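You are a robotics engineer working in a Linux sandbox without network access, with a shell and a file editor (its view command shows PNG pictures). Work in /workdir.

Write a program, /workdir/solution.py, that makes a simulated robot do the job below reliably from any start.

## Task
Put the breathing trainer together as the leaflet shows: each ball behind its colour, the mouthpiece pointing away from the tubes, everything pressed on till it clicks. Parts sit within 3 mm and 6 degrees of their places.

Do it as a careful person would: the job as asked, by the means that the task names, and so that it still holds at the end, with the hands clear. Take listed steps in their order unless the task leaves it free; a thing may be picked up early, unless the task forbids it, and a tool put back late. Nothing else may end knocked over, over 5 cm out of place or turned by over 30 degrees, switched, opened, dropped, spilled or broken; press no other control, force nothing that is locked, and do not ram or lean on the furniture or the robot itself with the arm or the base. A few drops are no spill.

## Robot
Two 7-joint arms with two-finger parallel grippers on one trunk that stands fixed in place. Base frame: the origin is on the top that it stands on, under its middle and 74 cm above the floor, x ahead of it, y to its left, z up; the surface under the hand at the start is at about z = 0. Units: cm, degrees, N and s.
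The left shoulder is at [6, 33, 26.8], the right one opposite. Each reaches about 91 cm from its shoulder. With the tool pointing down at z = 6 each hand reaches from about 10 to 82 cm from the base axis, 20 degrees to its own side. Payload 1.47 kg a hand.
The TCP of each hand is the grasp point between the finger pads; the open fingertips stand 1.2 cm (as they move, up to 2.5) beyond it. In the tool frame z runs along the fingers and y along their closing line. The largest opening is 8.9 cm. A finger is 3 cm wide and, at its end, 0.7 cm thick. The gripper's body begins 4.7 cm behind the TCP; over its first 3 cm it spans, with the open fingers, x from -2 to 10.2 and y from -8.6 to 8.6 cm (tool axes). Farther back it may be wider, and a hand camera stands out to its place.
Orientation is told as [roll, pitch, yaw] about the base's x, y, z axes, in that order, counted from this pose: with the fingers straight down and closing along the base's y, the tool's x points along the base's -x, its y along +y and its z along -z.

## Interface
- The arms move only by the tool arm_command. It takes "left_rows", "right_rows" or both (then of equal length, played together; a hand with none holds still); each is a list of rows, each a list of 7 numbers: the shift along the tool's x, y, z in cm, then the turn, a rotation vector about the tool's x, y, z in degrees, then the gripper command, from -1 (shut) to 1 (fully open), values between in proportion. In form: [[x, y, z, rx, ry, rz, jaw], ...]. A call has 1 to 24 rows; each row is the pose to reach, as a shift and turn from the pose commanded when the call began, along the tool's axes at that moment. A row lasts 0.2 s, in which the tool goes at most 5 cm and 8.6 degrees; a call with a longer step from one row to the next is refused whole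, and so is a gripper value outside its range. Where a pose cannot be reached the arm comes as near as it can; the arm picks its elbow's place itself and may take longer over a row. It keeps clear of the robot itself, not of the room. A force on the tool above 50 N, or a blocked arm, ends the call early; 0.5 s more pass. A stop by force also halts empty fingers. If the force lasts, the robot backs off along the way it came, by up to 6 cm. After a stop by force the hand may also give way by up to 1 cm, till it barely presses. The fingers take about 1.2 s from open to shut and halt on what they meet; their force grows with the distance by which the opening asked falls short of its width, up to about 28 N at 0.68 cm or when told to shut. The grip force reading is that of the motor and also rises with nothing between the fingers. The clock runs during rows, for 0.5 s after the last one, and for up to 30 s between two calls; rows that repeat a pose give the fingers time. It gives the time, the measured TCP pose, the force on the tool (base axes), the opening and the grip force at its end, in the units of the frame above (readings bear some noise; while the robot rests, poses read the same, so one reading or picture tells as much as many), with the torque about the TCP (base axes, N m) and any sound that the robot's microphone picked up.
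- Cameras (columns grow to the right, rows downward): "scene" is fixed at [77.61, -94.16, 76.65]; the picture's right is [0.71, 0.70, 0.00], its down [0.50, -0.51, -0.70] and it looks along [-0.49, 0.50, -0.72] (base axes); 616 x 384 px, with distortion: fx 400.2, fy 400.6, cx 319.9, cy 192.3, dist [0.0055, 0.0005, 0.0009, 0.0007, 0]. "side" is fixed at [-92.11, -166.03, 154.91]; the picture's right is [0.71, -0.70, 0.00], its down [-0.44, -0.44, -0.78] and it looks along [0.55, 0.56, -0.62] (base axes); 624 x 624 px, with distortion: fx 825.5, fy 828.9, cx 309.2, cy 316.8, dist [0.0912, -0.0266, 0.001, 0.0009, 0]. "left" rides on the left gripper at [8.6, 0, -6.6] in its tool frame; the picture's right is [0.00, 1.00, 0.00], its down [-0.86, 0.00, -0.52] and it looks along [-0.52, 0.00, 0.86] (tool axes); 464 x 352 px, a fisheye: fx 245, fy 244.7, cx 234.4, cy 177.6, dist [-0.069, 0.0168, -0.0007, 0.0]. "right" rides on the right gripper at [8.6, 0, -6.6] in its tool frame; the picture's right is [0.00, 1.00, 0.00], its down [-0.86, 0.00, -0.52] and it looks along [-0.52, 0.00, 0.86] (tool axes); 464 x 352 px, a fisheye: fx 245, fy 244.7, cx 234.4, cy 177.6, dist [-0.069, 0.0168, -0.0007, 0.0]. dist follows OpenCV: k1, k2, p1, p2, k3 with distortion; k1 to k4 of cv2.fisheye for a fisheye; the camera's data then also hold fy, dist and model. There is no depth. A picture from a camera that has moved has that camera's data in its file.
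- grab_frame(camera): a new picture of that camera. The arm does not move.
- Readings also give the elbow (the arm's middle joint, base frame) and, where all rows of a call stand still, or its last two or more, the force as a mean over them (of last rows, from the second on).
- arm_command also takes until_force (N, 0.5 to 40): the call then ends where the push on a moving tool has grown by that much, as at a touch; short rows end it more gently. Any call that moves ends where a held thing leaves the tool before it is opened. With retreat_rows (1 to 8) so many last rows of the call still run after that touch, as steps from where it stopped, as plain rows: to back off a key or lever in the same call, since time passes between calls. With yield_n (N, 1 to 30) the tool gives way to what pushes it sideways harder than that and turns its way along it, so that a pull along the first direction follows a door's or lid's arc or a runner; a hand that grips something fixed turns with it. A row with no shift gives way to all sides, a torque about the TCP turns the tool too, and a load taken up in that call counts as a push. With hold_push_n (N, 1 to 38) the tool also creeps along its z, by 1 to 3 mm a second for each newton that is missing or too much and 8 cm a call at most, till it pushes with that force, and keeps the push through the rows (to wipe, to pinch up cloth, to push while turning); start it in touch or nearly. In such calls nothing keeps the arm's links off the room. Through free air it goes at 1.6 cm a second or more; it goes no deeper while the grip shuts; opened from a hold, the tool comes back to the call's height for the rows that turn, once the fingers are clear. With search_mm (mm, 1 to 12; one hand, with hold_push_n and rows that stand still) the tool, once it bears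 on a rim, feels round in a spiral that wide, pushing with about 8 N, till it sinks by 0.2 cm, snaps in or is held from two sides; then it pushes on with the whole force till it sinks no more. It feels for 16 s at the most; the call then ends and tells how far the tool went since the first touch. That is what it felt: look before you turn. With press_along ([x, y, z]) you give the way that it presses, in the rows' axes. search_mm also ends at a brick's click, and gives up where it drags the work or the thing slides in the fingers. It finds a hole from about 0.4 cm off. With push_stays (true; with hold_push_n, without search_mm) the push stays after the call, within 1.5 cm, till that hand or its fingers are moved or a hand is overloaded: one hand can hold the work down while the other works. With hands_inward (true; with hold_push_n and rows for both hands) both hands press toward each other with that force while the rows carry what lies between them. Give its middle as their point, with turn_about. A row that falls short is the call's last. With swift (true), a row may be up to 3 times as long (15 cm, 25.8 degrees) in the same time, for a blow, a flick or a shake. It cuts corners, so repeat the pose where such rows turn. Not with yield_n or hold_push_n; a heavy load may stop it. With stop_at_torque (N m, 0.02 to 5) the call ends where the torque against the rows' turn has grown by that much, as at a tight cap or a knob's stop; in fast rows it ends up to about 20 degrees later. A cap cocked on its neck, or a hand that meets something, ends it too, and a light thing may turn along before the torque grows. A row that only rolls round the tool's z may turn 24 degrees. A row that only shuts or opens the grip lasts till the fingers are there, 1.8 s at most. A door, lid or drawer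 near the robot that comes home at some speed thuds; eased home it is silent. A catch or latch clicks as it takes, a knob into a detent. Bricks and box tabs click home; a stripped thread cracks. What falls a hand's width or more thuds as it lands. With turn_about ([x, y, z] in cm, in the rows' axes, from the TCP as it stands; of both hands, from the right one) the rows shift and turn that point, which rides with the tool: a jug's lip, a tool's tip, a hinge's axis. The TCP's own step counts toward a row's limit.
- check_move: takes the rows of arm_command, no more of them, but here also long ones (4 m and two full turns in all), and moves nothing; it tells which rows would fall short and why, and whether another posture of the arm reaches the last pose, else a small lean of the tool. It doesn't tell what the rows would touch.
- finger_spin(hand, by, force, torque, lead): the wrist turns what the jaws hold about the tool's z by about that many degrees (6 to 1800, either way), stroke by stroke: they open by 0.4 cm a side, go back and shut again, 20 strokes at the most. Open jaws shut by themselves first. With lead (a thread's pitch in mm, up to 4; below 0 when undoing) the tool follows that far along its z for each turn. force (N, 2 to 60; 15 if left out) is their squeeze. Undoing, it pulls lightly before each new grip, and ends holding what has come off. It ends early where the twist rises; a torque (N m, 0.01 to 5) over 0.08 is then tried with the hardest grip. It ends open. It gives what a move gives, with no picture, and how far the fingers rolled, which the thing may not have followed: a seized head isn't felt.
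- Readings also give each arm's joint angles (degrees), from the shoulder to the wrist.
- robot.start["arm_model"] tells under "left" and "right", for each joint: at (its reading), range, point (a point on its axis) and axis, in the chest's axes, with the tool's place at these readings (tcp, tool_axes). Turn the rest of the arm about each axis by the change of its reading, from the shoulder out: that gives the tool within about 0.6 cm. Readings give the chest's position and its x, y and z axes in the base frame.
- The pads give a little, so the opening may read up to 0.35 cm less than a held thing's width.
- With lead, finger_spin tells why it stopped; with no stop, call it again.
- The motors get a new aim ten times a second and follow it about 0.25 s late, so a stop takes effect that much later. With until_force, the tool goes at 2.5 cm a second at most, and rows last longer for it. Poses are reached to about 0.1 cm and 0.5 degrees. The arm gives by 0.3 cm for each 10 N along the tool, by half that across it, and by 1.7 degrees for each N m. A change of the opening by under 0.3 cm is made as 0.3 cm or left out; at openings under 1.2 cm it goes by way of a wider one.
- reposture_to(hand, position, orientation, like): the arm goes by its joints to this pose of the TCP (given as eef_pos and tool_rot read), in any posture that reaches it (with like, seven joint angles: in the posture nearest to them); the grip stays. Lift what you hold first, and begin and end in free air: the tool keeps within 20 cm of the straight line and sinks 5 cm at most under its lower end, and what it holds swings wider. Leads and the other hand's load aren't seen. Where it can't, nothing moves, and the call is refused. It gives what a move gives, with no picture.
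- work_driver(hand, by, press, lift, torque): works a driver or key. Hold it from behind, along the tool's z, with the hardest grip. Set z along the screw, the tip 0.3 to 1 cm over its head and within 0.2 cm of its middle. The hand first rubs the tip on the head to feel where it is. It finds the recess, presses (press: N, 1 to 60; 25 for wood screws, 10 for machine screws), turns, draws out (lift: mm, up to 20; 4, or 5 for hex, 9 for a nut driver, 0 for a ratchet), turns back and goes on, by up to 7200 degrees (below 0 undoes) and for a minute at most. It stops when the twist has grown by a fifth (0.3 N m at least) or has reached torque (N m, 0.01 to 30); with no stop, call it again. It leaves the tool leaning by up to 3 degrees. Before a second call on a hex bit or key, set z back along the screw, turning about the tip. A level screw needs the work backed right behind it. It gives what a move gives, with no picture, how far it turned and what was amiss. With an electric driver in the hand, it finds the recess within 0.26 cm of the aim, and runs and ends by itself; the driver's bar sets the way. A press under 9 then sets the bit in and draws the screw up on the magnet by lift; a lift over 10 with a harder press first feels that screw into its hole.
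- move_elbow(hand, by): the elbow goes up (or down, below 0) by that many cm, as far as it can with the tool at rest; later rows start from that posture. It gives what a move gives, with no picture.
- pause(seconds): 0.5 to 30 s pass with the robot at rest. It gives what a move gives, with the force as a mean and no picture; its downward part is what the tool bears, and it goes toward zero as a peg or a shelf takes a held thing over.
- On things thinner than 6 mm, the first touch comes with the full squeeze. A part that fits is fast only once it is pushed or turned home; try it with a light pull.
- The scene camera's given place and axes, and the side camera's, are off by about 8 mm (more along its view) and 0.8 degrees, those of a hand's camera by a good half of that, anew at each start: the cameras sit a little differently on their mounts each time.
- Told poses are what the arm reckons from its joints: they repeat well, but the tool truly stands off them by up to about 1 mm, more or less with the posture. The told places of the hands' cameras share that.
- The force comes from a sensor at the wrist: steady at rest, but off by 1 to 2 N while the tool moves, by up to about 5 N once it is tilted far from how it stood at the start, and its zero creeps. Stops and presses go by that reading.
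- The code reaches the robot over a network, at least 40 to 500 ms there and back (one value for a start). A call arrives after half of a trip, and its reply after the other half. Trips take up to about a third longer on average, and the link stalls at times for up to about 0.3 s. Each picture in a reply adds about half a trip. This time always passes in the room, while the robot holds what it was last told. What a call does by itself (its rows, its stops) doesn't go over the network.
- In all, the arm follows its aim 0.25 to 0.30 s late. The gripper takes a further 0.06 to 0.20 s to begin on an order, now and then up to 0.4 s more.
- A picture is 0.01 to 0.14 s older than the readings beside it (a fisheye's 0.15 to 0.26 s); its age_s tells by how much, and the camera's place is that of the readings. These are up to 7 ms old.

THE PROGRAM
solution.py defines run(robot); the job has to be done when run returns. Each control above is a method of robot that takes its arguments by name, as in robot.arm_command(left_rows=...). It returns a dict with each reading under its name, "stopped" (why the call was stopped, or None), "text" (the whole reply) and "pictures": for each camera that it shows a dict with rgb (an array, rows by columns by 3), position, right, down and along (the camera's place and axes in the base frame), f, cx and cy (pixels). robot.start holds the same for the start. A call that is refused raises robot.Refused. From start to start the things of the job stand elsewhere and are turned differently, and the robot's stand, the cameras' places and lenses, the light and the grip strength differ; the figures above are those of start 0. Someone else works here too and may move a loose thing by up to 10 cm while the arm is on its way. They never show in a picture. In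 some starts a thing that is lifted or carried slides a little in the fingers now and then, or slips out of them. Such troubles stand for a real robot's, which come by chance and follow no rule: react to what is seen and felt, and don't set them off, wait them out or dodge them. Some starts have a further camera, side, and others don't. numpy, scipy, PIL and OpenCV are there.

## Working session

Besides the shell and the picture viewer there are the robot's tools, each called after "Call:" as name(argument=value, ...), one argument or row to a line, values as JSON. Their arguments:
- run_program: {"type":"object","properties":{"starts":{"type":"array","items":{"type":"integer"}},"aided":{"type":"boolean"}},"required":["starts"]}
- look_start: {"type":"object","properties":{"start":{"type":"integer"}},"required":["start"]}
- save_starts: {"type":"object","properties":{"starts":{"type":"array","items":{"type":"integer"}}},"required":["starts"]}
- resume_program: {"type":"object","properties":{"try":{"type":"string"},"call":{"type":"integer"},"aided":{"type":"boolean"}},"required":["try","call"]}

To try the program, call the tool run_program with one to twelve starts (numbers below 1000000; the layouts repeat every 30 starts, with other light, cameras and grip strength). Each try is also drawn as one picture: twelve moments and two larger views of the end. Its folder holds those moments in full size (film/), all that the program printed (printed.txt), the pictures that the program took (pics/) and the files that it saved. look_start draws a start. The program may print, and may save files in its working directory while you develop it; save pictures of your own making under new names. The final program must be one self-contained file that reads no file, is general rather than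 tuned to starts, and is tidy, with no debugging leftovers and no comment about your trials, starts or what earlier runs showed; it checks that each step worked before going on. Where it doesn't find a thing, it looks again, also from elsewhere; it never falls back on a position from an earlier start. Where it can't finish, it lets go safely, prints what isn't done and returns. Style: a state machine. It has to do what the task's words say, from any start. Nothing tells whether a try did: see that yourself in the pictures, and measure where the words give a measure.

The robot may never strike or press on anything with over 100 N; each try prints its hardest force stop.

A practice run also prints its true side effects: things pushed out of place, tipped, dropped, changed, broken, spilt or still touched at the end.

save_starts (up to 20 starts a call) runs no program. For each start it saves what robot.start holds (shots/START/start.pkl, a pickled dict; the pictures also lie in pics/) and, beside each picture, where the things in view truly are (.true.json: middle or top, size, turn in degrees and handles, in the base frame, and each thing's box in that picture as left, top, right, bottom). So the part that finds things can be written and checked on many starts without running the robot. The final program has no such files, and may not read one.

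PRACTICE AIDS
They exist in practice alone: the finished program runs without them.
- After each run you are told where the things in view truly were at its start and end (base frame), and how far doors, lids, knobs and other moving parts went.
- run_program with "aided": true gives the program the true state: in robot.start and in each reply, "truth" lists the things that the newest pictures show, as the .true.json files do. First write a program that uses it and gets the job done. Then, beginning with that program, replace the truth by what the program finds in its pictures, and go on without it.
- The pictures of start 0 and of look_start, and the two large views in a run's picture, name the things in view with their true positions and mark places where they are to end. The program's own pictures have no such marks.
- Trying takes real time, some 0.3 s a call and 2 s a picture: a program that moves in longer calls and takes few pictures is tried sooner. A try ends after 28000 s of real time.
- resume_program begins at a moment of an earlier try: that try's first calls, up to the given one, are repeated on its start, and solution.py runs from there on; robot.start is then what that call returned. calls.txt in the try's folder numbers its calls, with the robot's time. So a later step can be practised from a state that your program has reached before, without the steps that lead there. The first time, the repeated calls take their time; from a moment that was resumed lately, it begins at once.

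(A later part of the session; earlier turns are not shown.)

```bash
cd /workdir && ls -la . src dev && wc -l src/*.py && cat src/a_geometry.py src/b_body.py
```

```text
.:
total 152
drwxr-xr-x  8 agent agent  4096 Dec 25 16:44 .
drwxr-xr-x 22 root  root   4096 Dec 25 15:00 ..
drwxr-xr-x  2 agent agent  4096 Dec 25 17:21 dev
-rw-r--r--  1 agent agent   811 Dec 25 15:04 dump.py
-rw-r--r--  1 agent agent 25065 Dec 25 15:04 dump.txt
-rw-r--r--  1 agent agent     0 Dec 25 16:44 log.txt
drwxr-xr-x  2 agent agent  4096 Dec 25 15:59 pics
drwxr-xr-x 23 agent agent  4096 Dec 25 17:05 runs
drwxr-xr-x 32 agent agent  4096 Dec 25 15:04 shots
-rw-r--r--  1 agent agent 85467 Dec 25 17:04 solution.py
drwxr-xr-x  2 agent agent  4096 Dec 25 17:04 src
drwxr-xr-x  3 agent agent  4096 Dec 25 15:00 start0

dev:
total 112
drwxr-xr-x 2 agent agent 4096 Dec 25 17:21 .
drwxr-xr-x 8 agent agent 4096 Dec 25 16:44 ..
-rw-r--r-- 1 agent agent 2055 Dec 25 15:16 ba0.py
-rw-r--r-- 1 agent agent  314 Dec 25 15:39 build.py
-rw-r--r-- 1 agent agent  231 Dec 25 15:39 core.py
-rw-r--r-- 1 agent agent 1820 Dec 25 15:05 explib.py
-rw-r--r-- 1 agent agent 1726 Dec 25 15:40 hook_collect.py
-rw-r--r-- 1 agent agent 4880 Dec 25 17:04 hook_log.py
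-rw-r--r-- 1 agent agent 1161 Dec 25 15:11 ik0.py
-rw-r--r-- 1 agent agent 4442 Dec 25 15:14 k.py
-rw-r--r-- 1 agent agent 2568 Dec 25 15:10 kin0.py
-rw-r--r-- 1 agent agent  479 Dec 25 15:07 mont.py
-rw-r--r-- 1 agent agent 2137 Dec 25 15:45 offsets.pkl
-rw-r--r-- 1 agent agent 1151 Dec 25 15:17 rect0.py
-rw-r--r-- 1 agent agent 1255 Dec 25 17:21 replay.py
-rw-r--r-- 1 agent agent 1659 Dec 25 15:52 shapes.py
-rw-r--r-- 1 agent agent 1368 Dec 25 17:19 slides.py
-rw-r--r-- 1 agent agent 1023 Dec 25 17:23 t.py
-rw-r--r-- 1 agent agent 1003 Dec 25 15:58 t_find.py
-rw-r--r-- 1 agent agent  616 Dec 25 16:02 t_map.py
-rw-r--r-- 1 agent agent 1344 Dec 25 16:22 t_plan.py
-rw-r--r-- 1 agent agent 7389 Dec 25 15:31 trial_aided.py
-rw-r--r-- 1 agent agent 1408 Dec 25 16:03 truthscene.py
-rw-r--r-- 1 agent agent 5277 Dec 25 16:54 vis.py

src:
total 108
drwxr-xr-x 2 agent agent  4096 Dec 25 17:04 .
drwxr-xr-x 8 agent agent  4096 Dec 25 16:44 ..
-rw-r--r-- 1 agent agent  4593 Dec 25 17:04 a_geometry.py
-rw-r--r-- 1 agent agent  6342 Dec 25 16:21 b_body.py
-rw-r--r-- 1 agent agent  5538 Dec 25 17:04 c_arm.py
-rw-r--r-- 1 agent agent 16832 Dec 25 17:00 d_vision.py
-rw-r--r-- 1 agent agent  5116 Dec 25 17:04 e_parts.py
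-rw-r--r-- 1 agent agent 10252 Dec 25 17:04 f_scene.py
-rw-r--r-- 1 agent agent 14355 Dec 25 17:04 g_plan.py
-rw-r--r-- 1 agent agent 17558 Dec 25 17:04 h_job.py
  142 src/a_geometry.py
  125 src/b_body.py
  137 src/c_arm.py
  328 src/d_vision.py
  104 src/e_parts.py
  212 src/f_scene.py
  297 src/g_plan.py
  405 src/h_job.py
 1750 total
"""Puts the breathing trainer together with the right arm and its hand camera.

Lengths are in cm, angles in degrees, forces in N. A pose is a 4 x 4 matrix.
"""
import re
from collections import namedtuple
from contextlib import suppress
from enum import Enum, auto
from functools import lru_cache
from itertools import cycle, islice, permutations, product

import cv2
import numpy as np
from numpy.linalg import inv, norm
from scipy import ndimage
from scipy.spatial import ConvexHull
from scipy.spatial.transform import Rotation


class Trouble(Exception):
    """A step did not go as it should."""


# ---------------------------------------------------------------- geometry

UP = np.array([0.0, 0.0, 1.0])


def rot_z(angle):
    c, s = np.cos(np.radians(angle)), np.sin(np.radians(angle))
    turn = np.zeros(np.shape(angle) + (3, 3))
    turn[..., 0, 0], turn[..., 0, 1], turn[..., 1, 0], turn[..., 1, 1], turn[..., 2, 2] = c, -s, s, c, 1
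    return turn


def rot_y(angle):
    c, s = np.cos(np.radians(angle)), np.sin(np.radians(angle))
    turn = np.zeros(np.shape(angle) + (3, 3))
    turn[..., 0, 0], turn[..., 0, 2], turn[..., 2, 0], turn[..., 2, 2], turn[..., 1, 1] = c, s, -s, c, 1
    return turn


def rot_vector(vector):
    return Rotation.from_rotvec(vector, degrees=True).as_matrix()


def pose(position=(0, 0, 0), turn=np.eye(3)):
    result = np.eye(4)
    result[:3, :3], result[:3, 3] = turn, position
    return result


def level(x=0.0, y=0.0, z=0.0, yaw=0.0):
    return pose((x, y, z), rot_z(yaw))


def shifted(frame, shift):
    return pose(frame[:3, 3] + shift, frame[:3, :3])


def apply(frame, points):
    return np.asarray(points, float) @ frame[:3, :3].T + frame[:3, 3]


def unit(vectors):
    return vectors / (norm(vectors, axis=-1, keepdims=True) + 1e-12)


def bearing(vector):
    return np.degrees(np.arctan2(vector[1], vector[0]))


def wrap(angle):
    return (angle + 180) % 360 - 180


def between(first, second):
    """The angle between two directions."""
    return np.degrees(np.arccos(np.clip(unit(first) @ unit(second), -1, 1)))


def apart(first, second):
    """The distance between the origins of two poses."""
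    return norm(first[:3, 3] - second[:3, 3])


def step_between(first, second):
    """Shift and rotation vector from one pose to another, in the axes of the first."""
    change = inv(first) @ second
    return np.r_[change[:3, 3], Rotation.from_matrix(change[:3, :3]).as_rotvec(degrees=True)]


def circle(radius, z=0.0, x=0.0, y=0.0, count=32):
    angles = np.linspace(0, 2 * np.pi, count, endpoint=False)
    return np.c_[x + radius * np.cos(angles), y + radius * np.sin(angles), np.full(count, z)]


# A solid is a rectangle, grown by a radius and drawn out along its z: a box or a cylinder.
Solid = namedtuple("Solid", "frame half radius")


def box(length, width, bottom, top, x=0.0, y=0.0):
    return Solid(level(x, y, (bottom + top) / 2), (length / 2, width / 2, (top - bottom) / 2), 0.0)


def cylinder(radius, bottom, top, x=0.0, y=0.0):
    return Solid(level(x, y, (bottom + top) / 2), (0.0, 0.0, (top - bottom) / 2), radius)


def put(frame, solids):
    return [solid._replace(frame=frame @ solid.frame) for solid in solids]


def skin(solids, spacing=1.3):
    """Points spread over the sides of some solids."""
    points = []
    for frame, half, radius in solids:
        xs, ys, zs = (np.linspace(-h, h, int(2 * h / spacing) + 2) for h in half)
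        rim = circle(radius, count=8)[:, :2] if radius else [
            (x, y) for x in xs for y in ys if abs(x) == half[0] or abs(y) == half[1]]
        points.append(apply(frame, [(x, y, z) for x, y in rim for z in zs]))
    return np.vstack(points)


class Obstacles:
    """Tells how far points are from the nearest of some solids."""

    def __init__(self, solids):
        frames = np.array([inv(solid.frame) for solid in solids], np.float32)
        self.turns = frames[:, :3, :3].transpose(1, 2, 0)
        self.shifts = frames[:, :3, 3].T
        self.halves = np.array([solid.half for solid in solids], np.float32).T
        self.radii = np.array([solid.radius for solid in solids], np.float32)

    def distance(self, points):
        flat = points.reshape(-1, 3).astype(np.float32)
        x, y, z = (abs(flat @ self.turns[i] + self.shifts[i]) - self.halves[i] for i in range(3))
        side = np.sqrt(x.clip(0) ** 2 + y.clip(0) ** 2) + np.minimum(np.maximum(x, y), 0) - self.radii
        total = np.sqrt(side.clip(0) ** 2 + z.clip(0) ** 2) + np.minimum(np.maximum(side, z), 0)
        return total.min(axis=1).reshape(points.shape[:-1])


# ---------------------------------------------------------------- the robot's body

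SHOULDER = np.array([6.0, -33.0, 26.8])
UPPER_ARM = np.array([5.25, 0.0, 29.3])
FOREARM = np.array([-7.75, 0.0, 34.25])
HAND = np.array([-7.6, 0.0, 24.68])
JOINT_LOW = np.array([-165, -110, -60, 5, -130, 8, -163])
JOINT_HIGH = np.array([165, 110, 60, 176, 130, 170, 163])
RAISED_JOINTS = np.array([-22.0, 0.0, 112.0, 0.0, 90.0])
CAMERA = pose((8.6, 0.0, -6.6), rot_y(-31.1) @ rot_z(90))
WIDEST_GAP = 8.9
PAD_HALF_WIDTH = 1.5

ROBOT_SOLIDS = [
    cylinder(4.9, 0, 32, 6, -33), cylinder(6.4, 0, 1.6, 6, -33), box(5, 6, 0, 6, -1, -33),
    cylinder(12, 14, 60, 6, 33), cylinder(6.4, 0, 14, 6, 33), box(24, 40, 30, 70, 22, 62),
    cylinder(5.2, 0, 7.5), box(22, 5.2, 7, 10.2, -3.6),
    Solid(pose((-11, 0, 53.5), rot_y(-14.8)), (0.0, 0.0, 45.0), 2.4),
]

# Balls (x, y, z, radius) that fill the links, by the number of the joint that carries them.
SHOULDER_BALLS = {2: [(0, 7.5, 0, 4.7), (0, 7.5, 4, 4.7), (0, 7, 8, 4.7), (0, 0, 6, 4.3), (0, 3, 12, 4.5),
                      (0, 0, 16, 4.5), (0, 0, 21, 4.5)]}
ARM_BALLS = {4: [(0, 0, 0, 4.6), (0, -7, 0, 4.6), (-4, -6, 7, 4.2), (-7.75, 0, 14, 4.2)],
             5: [(0, 0, -15, 4.0), (0, -3, -10, 4.0), (0, -5.5, -5, 3.8), (0, -5.5, 0, 3.8)],
             6: [(0, 0, 0, 4.0), (-7.6, 0, -1, 4.2), (-7.6, 0, 4, 4.0)]}


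def tool_turn(heading, lean=0.0):
    """Fingers down, the camera toward the heading, the wrist leaning toward the camera's side."""
    return rot_z(heading) @ rot_y(lean) @ np.diag([1.0, -1.0, -1.0])


def link_poses(joints):
    """The pose of each link of the right arm; the last one is the tool's."""
    turns = [np.eye(3)]
    for number, angle in enumerate(joints + np.r_[np.zeros(6), 180]):
        turns.append(turns[-1] @ (rot_y if number % 2 else rot_z)(angle))
    elbow = SHOULDER + turns[3] @ UPPER_ARM
    wrist = elbow + turns[4] @ FOREARM
    origins = [SHOULDER] * 3 + [elbow] * 2 + [wrist] * 2 + [wrist + turns[6] @ HAND]
    return [pose(origin, turn) for origin, turn in zip(origins, turns)]


def posture(tool):
    """The least twisted joint angles that give this tool pose, or None."""
    q7 = np.arange(-162.0, 163.0, 2.0)
    hand = tool[:3, :3] @ rot_z(-q7 - 180)
    reach = tool[:3, 3] - hand @ HAND - SHOULDER
    upper, fore = norm(UPPER_ARM), norm(FOREARM)
    bend = ((reach ** 2).sum(axis=1) - upper ** 2 - fore ** 2) / (2 * upper * fore)
    q4 = np.degrees(np.arccos(bend.clip(-1, 1)) + np.arctan2(*UPPER_ARM[::2]) - np.arctan2(*FOREARM[::2]))
    in_forearm = rot_y(-q4) @ UPPER_ARM + FOREARM
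    in_hand = np.einsum("nji,nj->ni", hand, reach)
    share = in_forearm[:, 2] / np.hypot(in_hand[:, 0], in_hand[:, 2])
    solvable = (abs(bend) < 1) & (abs(share) < 1)
    found = []
    for branch in (1, -1):
        q6 = wrap(np.degrees(np.arctan2(-in_hand[:, 0], in_hand[:, 2]) + branch * np.arccos(share.clip(-1, 1))))
        q5 = wrap(bearing(in_forearm.T) - bearing(np.einsum("nij,nj->in", rot_y(q6), in_hand)))
        turn = hand @ rot_y(-q6) @ rot_z(-q5) @ rot_y(-q4)
        sign = np.where(turn[:, 2, 0] < 0, 1, -1)
        q1 = bearing(sign * turn[:, :2, 2].T)
        q2 = sign * np.degrees(np.arccos(turn[:, 2, 2].clip(-1, 1)))
        q3 = bearing([-sign * turn[:, 2, 0], sign * turn[:, 2, 1]])
        joints = np.c_[q1, q2, q3, q4, q5, q6, q7]
        found += list(joints[solvable & ((joints > JOINT_LOW) & (joints < JOINT_HIGH)).all(axis=1)])
    return found[np.argmin(strain(np.array(found)))] if found else None


def strain(joints):
    """How awkward a posture is; 0 is at ease."""
    size = abs(joints.T)
    return (size[2] + 0.3 * size[4] + 2 * (size[6] - 135).clip(0) + 3 * (size[3] - 168).clip(0)
            + 2 * (25 - size[5]).clip(0)) / 40


def tip_reach(gap):
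    """How far the fingertips stand beyond the TCP at an opening."""
    return np.sqrt(5.5 ** 2 - (gap / 2 - 0.9) ** 2) - 3.0


@lru_cache(maxsize=None)
def hand_balls(gap):
    """Balls (x, y, z, radius, wanted clearance) that fill the hand, in the tool's frame."""
    half, tip = gap / 2, tip_reach(gap)
    elbow_y, elbow_z = 3.6 + 0.81 * half, -3.8 - 0.67 * half
    quarter = [(x, half + y, tip, 0, 0.12) for x in (0, PAD_HALF_WIDTH) for y in (0, 0.7)]
    quarter += [(x, half + r, tip - back, r, 0.15) for x, r, back in (
        (0.4, 0.4, 0.6), (1.1, 0.4, 0.6), (0.3, 0.55, 1.4), (0.95, 0.55, 1.4),
        (0, 0.65, 2.3), (0.85, 0.65, 2.3), (0, 0.7, 3.3), (0.8, 0.7, 3.3))]
    quarter += [(0.5, y, z, 1.2, 0.3) for y, z in np.linspace((half + 1.3, tip - 4.7), (elbow_y, elbow_z), 3)]
    quarter += [(0.5, (elbow_y + 3.5) / 2, elbow_z - 1.8, 1.3, 0.3), (0, 1, -6.7, 2.1, 0.4), (0, 3, -6.7, 2.1, 0.4),
                (0, 2, -10, 3.1, 0.5), (0, 1.3, -14, 3.7, 0.8), (0, 0, -18, 4.0, 1.0)]
    balls = {(sx * x, sy * y, *rest) for x, y, *rest in quarter for sx in (1, -1) for sy in (1, -1)}
    balls |= {(-5.2, y, z, 0.6, 0.5) for y in (-1.2, 1.2) for z in (-8.2, -10.8)}
    balls |= {(8.9, 0, -8, 1.9, 0.6), (6.8, 0, -9.6, 1.4, 0.6), (4.8, 0, -11, 1.4, 0.6)}
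    return np.array(sorted(balls), float)


def link_balls(links, table):
    return np.vstack([np.c_[apply(links[number], np.array(balls)[:, :3]), np.array(balls)[:, 3]]
                      for number, balls in table.items()])


def hand_room(tools, balls, obstacles):
    """The clearance to spare at each of some tool poses; below 0 there is too little."""
    tools = np.array(tools)
    points = np.einsum("nij,kj->nki", tools[:, :3, :3], balls[:, :3]) + tools[:, None, :3, 3]
    needed = balls[:, 3] + balls[:, 4]
    to_table = (points[..., 2] - needed).min(axis=1)
    room = (obstacles.distance(points) - needed).min(axis=1)
    return np.where(to_table < 0, np.minimum(to_table, room), room)


def arm_room(joints, balls, obstacles):
    """The clearance to spare between the arm and the room, and between its own two ends."""
    links = link_poses(joints)
    arm, shoulder = link_balls(links, ARM_BALLS), link_balls(links, SHOULDER_BALLS)
    to_room = np.minimum(obstacles.distance(arm[:, :3]), arm[:, 2]) - arm[:, 3] - 1.2
    far_end = np.vstack([arm[-5:], np.c_[apply(links[7], balls[:, :3]), balls[:, 3]]])
    to_self = norm(far_end[:, None, :3] - shoulder[:, :3], axis=2) - far_end[:, 3:] - shoulder[:, 3] - 1.0
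    return min(to_room.min(), to_self.min())
```

```bash
cd /workdir && cat src/c_arm.py src/d_vision.py
```

```text
# ---------------------------------------------------------------- driving the arm

READING_TO_TOOL = np.diag([-1.0, 1.0, -1.0])
LEFT_PARK = {"position": [26.0, 60.0, 42.0], "orientation": [0.0, 0.0, -120.0]}
START_HEIGHT = 38.0
MOST_ROWS = 24
TOUCH = 6.0
GIVE = 0.05


class Dropped(Trouble):
    """The held part has left the fingers."""


def tool_pose(reading, hand):
    turn = Rotation.from_euler("xyz", reading[hand + "_tool_rot"], degrees=True).as_matrix()
    return pose(reading[hand + "_eef_pos"], turn @ READING_TO_TOOL)


def straight_rows(step, jaw, pace):
    count = int(max(norm(step[:3]) / pace, norm(step[3:]) / 6)) + 1
    return [[*map(float, step * (row + 1) / count), jaw] for row in range(count)]


class Arm:
    """The right arm and its latest readings. While it holds a part, every call checks the hold."""

    def __init__(self, robot):
        self.robot = robot
        self.jaw = 1.0
        self.held_width = None
        self.clicked = False
        self._note(robot.start)

    def _note(self, reply):
        self.tool = tool_pose(reply, "right")
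        self.joints = np.array(reply["right_joint angles"], float)
        self.gap = reply["right_finger_gap"]
        self.force = reply["right_ft_force"][2]
        self.clicked |= bool(re.search(r"heard:.*(snap|click)", reply.get("text", "")))
        if self.held_width and self.gap < self.held_width - 0.7:
            self.held_width = None
            raise Dropped("the part slipped out of the fingers")
        return not reply.get("stopped")

    def _command(self, rows, **options):
        return self._note(self.robot.arm_command(right_rows=rows, **options))

    def rise_and_park_left(self):
        for hand in ("left", "right"):
            tool = tool_pose(self.robot.start, hand)
            rise = step_between(tool, shifted(tool, UP * max(START_HEIGHT - tool[2, 3], 0)))
            self._note(self.robot.arm_command(**{hand + "_rows": straight_rows(rise, 1.0, 2.5)}))
        self._note(self.robot.reposture_to(hand="left", **LEFT_PARK))

    def glide(self, goal, touch=None, pace=2.0):
        """Goes straight to a pose; False if a touch or a block ended the move."""
        options = {"until_force": touch} if touch else {}
        for _ in range(4):
            rows = straight_rows(step_between(self.tool, goal), self.jaw, pace)
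            if not self._command(rows[:MOST_ROWS], **options):
                return False
            if len(rows) <= MOST_ROWS:
                break
        return True

    def reach(self, goal, touch=None, within=0.25, tip=(0, 0, 0)):
        """Goes straight to a pose and makes sure that a point of the tool, its tip, is there."""
        target = apply(goal, tip)
        for _ in range(4):
            if not self.glide(goal, touch):
                raise Trouble("the hand met something on its way")
            miss, twist = target - apply(self.tool, tip), norm(step_between(self.tool, goal)[3:])
            if twist < 0.9:
                if norm(miss) < within:
                    return
                goal = shifted(self.tool, miss)
        if norm(miss) > within + 0.25 or twist > 2.5:
            raise Trouble("the arm fell short of a pose")

    def land(self, goal):
        """Comes down gently on a pose; a light touch just short of it will do."""
        if self.glide(goal, TOUCH):
            self.reach(goal, TOUCH, within=0.15)
        elif apart(self.tool, goal) < 0.35:
            self.ease_off()
        else:
            raise Trouble("the hand met something on its way down")

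    def _downward(self, depth, pace):
        way = -UP @ self.tool[:3, :3]
        return [[*map(float, way * part), 0, 0, 0, self.jaw]
                for part in np.linspace(0, depth, min(int(depth / pace), MOST_ROWS) + 1)[1:]]

    def sink(self, depth, force):
        """Goes slowly straight down till it pushes with a force; False if it met none within the depth."""
        return not self._command(self._downward(depth + force * GIVE, 0.08), until_force=force)

    def ease_off(self):
        """Rises till the hand no longer presses."""
        for _ in range(3):
            if self.force > 3:
                self.glide(shifted(self.tool, UP * (self.force - 1) * GIVE * 0.7))

    def swing(self, joints):
        """Goes by the joints to a posture; False if the robot finds no way."""
        tool = link_poses(joints)[7]
        angles = Rotation.from_matrix(tool[:3, :3] @ READING_TO_TOOL).as_euler("xyz", degrees=True)
        try:
            reply = self.robot.reposture_to(hand="right", position=tool[:3, 3].tolist(),
                                            orientation=angles.tolist(), like=joints.tolist())
        except self.robot.Refused:
            return False
        if not self._note(reply):
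            raise Trouble("the arm was stopped in mid-swing")
        return True

    def open_to(self, gap):
        self.held_width = None
        self.jaw = float(min(gap / WIDEST_GAP, 1) * 2 - 1)
        self._command([[0, 0, 0, 0, 0, 0, self.jaw]] * 2)

    def close_on(self, width):
        self.jaw = -1.0
        self._command([[0, 0, 0, 0, 0, 0, self.jaw]] * 3)
        if not width - 0.5 < self.gap < width + 0.3:
            raise Trouble(f"the fingers closed to {self.gap:.1f} cm, not {width:.1f}")
        self.held_width = self.gap

    def wait(self, seconds):
        self._note(self.robot.pause(seconds=seconds))

    def picture(self):
        self.wait(0.5)
        return self.robot.grab_frame(camera="right")["pictures"]["right"]


# ---------------------------------------------------------------- pictures and fitting shapes to them

# How to get a channel from a white-balanced picture, the least step at an edge, and the least value inside it.
Channel = namedtuple("Channel", "formula step inside", defaults=(-np.inf,))
CHANNELS = {
    "blue": Channel(lambda r, g, b: b - r, 0.10, 0.15),
    "tint": Channel(lambda r, g, b: (b - r).clip(-0.02, 0.16), 0.025),
    "ink": Channel(lambda r, g, b: 0.85 * b - 1.15 * r, 0.035),
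    "red": Channel(lambda r, g, b: r - g - 1.5 * (g - b).clip(0), 0.10, 0.15),
    "orange": Channel(lambda r, g, b: np.minimum(2 * (r - g) - (g - b).clip(0), 2.5 * (g - b)), 0.10, 0.12),
    "yellow": Channel(lambda r, g, b: np.minimum(g - b - 0.6 * (r - g).clip(0), r - b), 0.07, 0.10),
    "green": Channel(lambda r, g, b: g - np.maximum(r, b), 0.06, 0.08),
    "paint": Channel(lambda r, g, b: np.maximum(r, g) - b, 0.12),
    "band": Channel(lambda r, g, b: g - r, 0.04),
    "white": Channel(lambda r, g, b: np.minimum(np.minimum(r, g), b), 0.10),
    "dark": Channel(lambda r, g, b: -b, 0.12),
}
SEEN_THROUGH_TUBES = ("ink", "red", "yellow", "green")
LOST_AGAINST_BLUE = ("tint", "ink")


class Lens:
    """What is learnt about the hand camera: its true seat on the mount, and its colour cast."""

    def __init__(self, start):
        self.mount = inv(tool_pose(start, "right")) @ told_camera(start["pictures"]["right"])
        self.offset = np.eye(4)
        self.cast = np.ones(3)


def told_camera(picture):
    axes = np.c_[picture["right"], picture["down"], picture["along"]]
    return pose(picture["position"], Rotation.from_matrix(axes).as_matrix())


class View:
    """A picture of the hand camera. Its blockers are the (pose, body) pairs of the hand."""

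    def __init__(self, picture, lens, gap):
        self.picture, self.lens = picture, lens
        self.told = told_camera(picture)
        self.tool = self.told @ inv(lens.mount)
        self.blockers = [(self.tool, body) for body in hand_bodies(round(gap, 1))]
        lit = ndimage.binary_opening(picture["rgb"].max(axis=2) < 22, iterations=3, border_value=1) == 0
        self.usable = ndimage.binary_erosion(lit, iterations=5).astype(np.float32)
        self.channels = {}

    @property
    def camera(self):
        return self.told @ self.lens.offset

    def channel(self, name):
        key = name, *self.lens.cast
        if key not in self.channels:
            rgb = (self.picture["rgb"] / self.lens.cast).astype(np.float32)
            rgb /= np.median(rgb[self.usable > 0].mean(axis=1))
            self.channels[key] = CHANNELS[name].formula(*rgb.transpose(2, 0, 1))
        return self.channels[key]

    def pixels(self, points, camera=None):
        x, y, z = np.moveaxis(apply(inv(self.camera if camera is None else camera), points), -1, 0)
        aside = np.hypot(x, y) + 1e-9
        angle = np.minimum(np.arctan2(aside, z), 1.6)
        scale = angle * np.polyval([*self.picture["dist"][::-1], 1], angle ** 2) / aside
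        return np.stack([self.picture["f"] * x * scale + self.picture["cx"],
                         self.picture["fy"] * y * scale + self.picture["cy"]], axis=-1)

    def shows(self, pixels):
        return read(self.usable, pixels) > 0.99


def read(image, pixels):
    """An image's values at some places between its pixels; 0 outside."""
    places = np.moveaxis(pixels, -1, 0)[::-1]
    return ndimage.map_coordinates(image, places, order=1, prefilter=False)


class Body:
    """A convex piece of a thing. With a channel, its outline is an edge to look for."""

    ridge = False

    def __init__(self, cloud, channel=None, clear=False):
        hull = ConvexHull(np.vstack(cloud))
        self.channel, self.clear = channel, clear
        self.planes = np.unique(hull.equations.round(5), axis=0)
        self.centre = hull.points[hull.vertices].mean(axis=0)
        self.size = norm(hull.points - self.centre, axis=1).max()
        face, corner = np.nonzero(hull.neighbors > np.arange(len(hull.neighbors))[:, None])
        self.faces = hull.equations[face], hull.equations[hull.neighbors[face, corner]]
        self.ends = [hull.points[hull.simplices[face, (corner + k) % 3]] for k in (1, 2)]

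    def edges(self, eye):
        """The two ends and the outward direction of each piece of the outline."""
        on_outline = (self.faces[0] @ np.r_[eye, 1] > 0) != (self.faces[1] @ np.r_[eye, 1] > 0)
        first, second = (ends[on_outline] for ends in self.ends)
        outward = unit(np.cross(second - first, first - eye))
        return first, second, outward * np.sign(((first - self.centre) * outward).sum(axis=1))[:, None]

    def met_at(self, eye, points, grown):
        """Where the rays from the eye to some points enter the body: 1 at the point, infinite if never."""
        rays = points - eye
        result = np.full(len(points), np.inf)
        near = norm(np.cross(unit(rays), self.centre - eye), axis=1) < self.size + 2 * abs(grown)
        if near.any():
            slope = rays[near] @ self.planes[:, :3].T + 1e-12
            crossing = (grown - self.planes @ np.r_[eye, 1]) / slope
            enter = np.where(slope < 0, crossing, -np.inf).max(axis=1)
            leave = np.where(slope > 0, crossing, np.inf).min(axis=1)
            result[near] = np.where((enter < leave) & (leave > 0), enter, np.inf)
        return result


class Ring:
    """A circle on a thing: the rim of a flat "spot", a band's "top" or "bottom", a thin "line" or its near "arc"."""

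    def __init__(self, style, channel, radius, z, x=0.0, y=0.0):
        self.channel, self.ridge = channel, style in ("line", "arc")
        self.points = circle(radius, z, x, y)
        radial, axial = circle(1.0), np.tile(UP, (len(self.points), 1))
        self.outward = {"top": axial, "bottom": -axial}.get(style, radial)
        self.facing = {"spot": axial, "line": None}.get(style, radial)

    def edges(self, eye):
        seen = slice(None) if self.facing is None else (unit(eye - self.points) * self.facing).sum(axis=1) > 0.2
        return self.points[seen], np.roll(self.points, 1, axis=0)[seen], self.outward[seen]


def corners(xs, ys, zs):
    return np.array([(x, y, z) for x in xs for y in ys for z in zs], float)


@lru_cache(maxsize=None)
def hand_bodies(gap):
    half, tip = gap / 2, tip_reach(gap)
    width = (-PAD_HALF_WIDTH, PAD_HALF_WIDTH)
    bodies = [Body([corners((-2.2, 2.2), (-5, 5), (-4.7, -9))])]
    for side in (1, -1):
        root = corners(width, (side * half, side * (half + 1.8)), (tip - 3.8,))
        bodies.append(Body([root, corners(width, (side * half, side * (half + 0.8)), (tip,))]))
        bodies.append(Body([root, corners(width, (side * 0.8, side * (4.9 + 0.81 * half)), (-3.2 - 0.67 * half, -8))]))
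    return bodies


def unblocked(eye, points, blockers, channel=None, grown=0.15):
    """Which points are neither hidden by a blocker nor seen against one that looks alike."""
    free = np.ones(len(points), bool)
    for frame, body in blockers:
        blends = channel and (body.channel == channel or body.channel == "blue" and channel in LOST_AGAINST_BLUE)
        if blends or not (body.clear and channel in SEEN_THROUGH_TUBES):
            to_body = inv(frame)
            met = body.met_at(apply(to_body, eye), apply(to_body, points), grown)
            free &= met > (1e9 if blends else 1 - 2 * abs(grown) / norm(points - eye, axis=1))
    return free


def bodies_at(frame, shape):
    return [(frame, piece) for piece in shape if isinstance(piece, Body)]


def edge_points(piece, shape, eye, spacing):
    """Points on a piece's edge as seen from the eye, a given angle apart, with the ways along and out."""
    first, second, outward = piece.edges(eye)
    if not len(first):
        return first, second, outward
    lengths = np.r_[0, norm(unit(first - eye) - unit(second - eye), axis=1).cumsum()]
    count = int(np.clip(lengths[-1] / spacing, 10, 120))
    along = np.interp((np.arange(count) + 0.5) / count * lengths[-1], lengths, np.arange(len(lengths)))
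    index = along.astype(int)
    direction = second[index] - first[index]
    points = first[index] + direction * (along - index)[:, None]
    own = [pair for pair in bodies_at(np.eye(4), shape) if pair[1] is not piece]
    keep = unblocked(eye, points, own, piece.channel, -0.04 if isinstance(piece, Ring) else 0.03)
    return points[keep], unit(direction)[keep], outward[index][keep]


def edge_samples(piece, shape, frame, view, blockers):
    """Points on a piece's edge that the view shows: in the thing's frame, in the picture, and their normals."""
    eye = view.camera[:3, 3]
    points, direction, outward = edge_points(piece, shape, apply(inv(frame), eye), 0.01)
    here, ahead, outside = view.pixels(apply(frame, [points, points + 0.01 * direction, points + 0.01 * outward]))
    normals = unit((ahead - here)[:, ::-1] * (1, -1))
    normals *= np.where(((outside - here) * normals).sum(axis=1) < 0, -1, 1)[:, None]
    keep = view.shows(here) & unblocked(eye, apply(frame, points), view.blockers + blockers, piece.channel)
    return points[keep], here[keep], normals[keep]


def edge_offsets(view, piece, pixels, normals, span):
    """How far along each normal the edge lies in the picture; NaN where there is none."""
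    steps = np.arange(-span - 4, span + 4.1, 0.5)
    profiles = read(view.channel(piece.channel), pixels[:, None] + normals[:, None] * steps[:, None])
    if piece.ridge:
        smooth = ndimage.gaussian_filter1d(profiles, 1.8, axis=1, mode="nearest")
        flanks = np.roll(smooth, 7, axis=1), np.roll(smooth, -7, axis=1)
        is_line = smooth - np.maximum(*flanks) > 0.3 * (smooth - np.minimum(*flanks))
        response = (smooth - sum(flanks) / 2) * np.where(ndimage.maximum_filter1d(is_line, 3, axis=1), 1.5, 0)
    else:
        response = -ndimage.gaussian_filter1d(profiles, 1.6, axis=1, order=1, mode="nearest") * 5
    before, middle, after = response[:, 7:-9], response[:, 8:-8], response[:, 9:-7]
    peaks = (middle >= before) & (middle > after) & (middle > CHANNELS[piece.channel].step)
    peaks &= profiles[:, 4:-12] > CHANNELS[piece.channel].inside
    best = np.argmax(peaks * middle * (1 - 0.6 * (steps[8:-8] / span) ** 2), axis=1)
    before, middle, after, found = (a[np.arange(len(best)), best] for a in (before, middle, after, peaks))
    fraction = 0.25 * (before - after) / np.minimum(before - 2 * middle + after, -1e-9)
    return np.where(found, steps[8:-8][best] + fraction, np.nan)


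def small_move(values):
    return pose(values[:3], rot_vector(values[3:]))


# score: the share of the expected edges that were found in place; seen: how many points were tried.
Fit = namedtuple("Fit", "pose score seen")


def fit_shape(shape, guess, views, freedom, blockers=(), spans=(8, 4, 2), pivot=None, calibrate=False):
    """Moves a shape till its edges lie on those in the views.

    freedom tells how far it is expected to shift along and turn about the pivot's axes.
    With calibrate, the camera's seat on its mount is corrected as well.
    """
    if pivot is None:
        pivot = pose(apply(guess, shape[0].centre))
    lens = views[0].lens
    spread = np.r_[freedom, np.array([0.4, 0.4, 0.4, 0.5, 0.5, 0.5]) * calibrate]
    scales = np.diag(spread)[:, spread > 0]
    values, first_offset = np.zeros(scales.shape[1]), lens.offset

    def poses(values):
        change = scales @ values
        return pivot @ small_move(change[:6]) @ inv(pivot) @ guess, first_offset @ small_move(change[6:])

    def misses(values):
        frame, offset = poses(values)
        return np.concatenate([((view.pixels(apply(frame, points), view.told @ offset) - found) * normals).sum(axis=1)
                               for view, points, found, normals in matches])

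    for span in spans:
        frame, matches, owners = poses(values)[0], [], []
        for view in views:
            parts = []
            for number, piece in enumerate(shape):
                if piece.channel:
                    points, pixels, normals = edge_samples(piece, shape, frame, view, list(blockers))
                    if len(points):
                        offsets = edge_offsets(view, piece, pixels, normals, span)
                        parts.append((points, pixels + normals * offsets[:, None], normals))
                        owners += [number] * len(points)
            if parts:
                matches.append((view, *map(np.vstack, zip(*parts))))
        if len(owners) < 8:
            return Fit(guess, 0.0, 0)
        for _ in range(3):
            miss = misses(values)
            slopes = np.nan_to_num([(misses(values + 1e-3 * e) - miss) * 1e3 for e in np.eye(len(values))]).T
            miss = np.nan_to_num(miss)
            weighted = slopes.T / (1 + (4 * miss / span) ** 2)
            values = values - np.linalg.solve(weighted @ slopes + np.eye(len(values)), weighted @ miss + values)
        lens.offset = poses(values)[1]
    ranges = np.concatenate([norm(apply(frame, points) - view.camera[:3, 3], axis=1) for view, points, _, _ in matches])
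    hits = np.bincount(owners, np.nan_to_num(abs(misses(values)), nan=9) < np.maximum(1.0, 20 / ranges))
    tried = np.bincount(owners).clip(1e-9)
    score = np.exp(np.average(np.log(0.15 + hits / tried), weights=np.sqrt(tried))) - 0.15
    return Fit(poses(values)[0], score, len(owners))


class Grid:
    """Square cells over a part of the table."""

    def __init__(self, low, high, cell):
        self.cell = cell
        self.x, self.y = np.meshgrid(np.arange(low[0], high[0], cell), np.arange(low[1], high[1], cell), indexing="ij")

    def points(self, z=0.0):
        return np.dstack([self.x, self.y, np.full(self.x.shape, z)])

    def project(self, view, image, z):
        """An image laid on the level plane at a height, and how well the view shows each cell."""
        points, eye = self.points(z), view.camera[:3, 3]
        pixels = view.pixels(points)
        shown = view.shows(pixels)
        shown[shown] = unblocked(eye, points[shown], view.blockers)
        return read(image, pixels), shown * (30 / norm(points - eye, axis=2)) ** 4

    def contrast(self, image, inner, outers, enough):
        """For a stencil at each cell: the share of its inner points that stand out from their outer ones."""
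        steps = np.round(np.array([inner, *outers]) / self.cell).astype(int)
        edge, (rows, columns) = abs(steps).max(), image.shape
        padded = np.pad(image, edge, mode="edge")
        total = np.zeros(image.shape, np.float32)
        for group in steps.transpose(1, 0, 2) + edge:
            inside, *outside = (padded[i:i + rows, j:j + columns] for i, j in group)
            total += (inside - np.maximum(outside[0], outside[-1])).clip(-enough / 4, enough)
        return total / (enough * len(inner))

    def peaks(self, scores, count, least):
        """The (x, y, layer) of the highest separate peaks in a stack of score maps."""
        best = scores.max(axis=0)
        rows, columns = np.nonzero((best == ndimage.maximum_filter(best, int(3 / self.cell))) & (best > least))
        order = np.argsort(-best[rows, columns])[:count]
        return [(self.x[i, j], self.y[i, j], scores[:, i, j].argmax()) for i, j in zip(rows[order], columns[order])]


def likely_poses(shape, rest, views, low, high):
    """Poses at which the pictures, laid on a level plane, show the outline that the shape has from above."""
    piece = shape[rest.cue]
    eye = apply(inv(rest.pose), 100 * UP)
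    edges = [edge_points(other, shape, eye, 0.003) for other in shape if other.channel == piece.channel]
    points, _, outward = (np.vstack(arrays) for arrays in zip(*edges))
    chosen = np.linspace(0, len(points) - 1, min(len(points), 24)).astype(int)
    points, outward = apply(rest.pose, points[chosen]), unit(outward[chosen] @ rest.pose[:2, :3].T)
    depths = (0, -0.3, 0.3) if piece.ridge else (-0.6, 1.2)
    grid = Grid(low, high, 0.12 if piece.ridge else 0.35)
    stencil = np.array([points[:, :2] + depth * outward for depth in depths])
    yaws = np.arange(0, rest.period, 10 if rest.period == 180 else 20) if rest.period else [0]
    scores, weights = np.zeros((len(yaws), *grid.x.shape)), 0.03
    for view in views:
        image, weight = grid.project(view, view.channel(piece.channel), np.median(points[:, 2]))
        if weight.max() > 0.05:
            weights = weights + weight
            for layer, yaw in zip(scores, yaws):
                inner, *outers = stencil @ rot_z(yaw)[:2, :2].T
                layer += weight * grid.contrast(image, inner, outers, 2 * CHANNELS[piece.channel].step)
    turns = (0, 180) if rest.period == 180 else (0,)
    return [level(x, y, 0, yaws[layer] + turn) @ rest.pose
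            for x, y, layer in grid.peaks(scores / weights, 6 if piece.ridge else 4, 0.25) for turn in turns]
```

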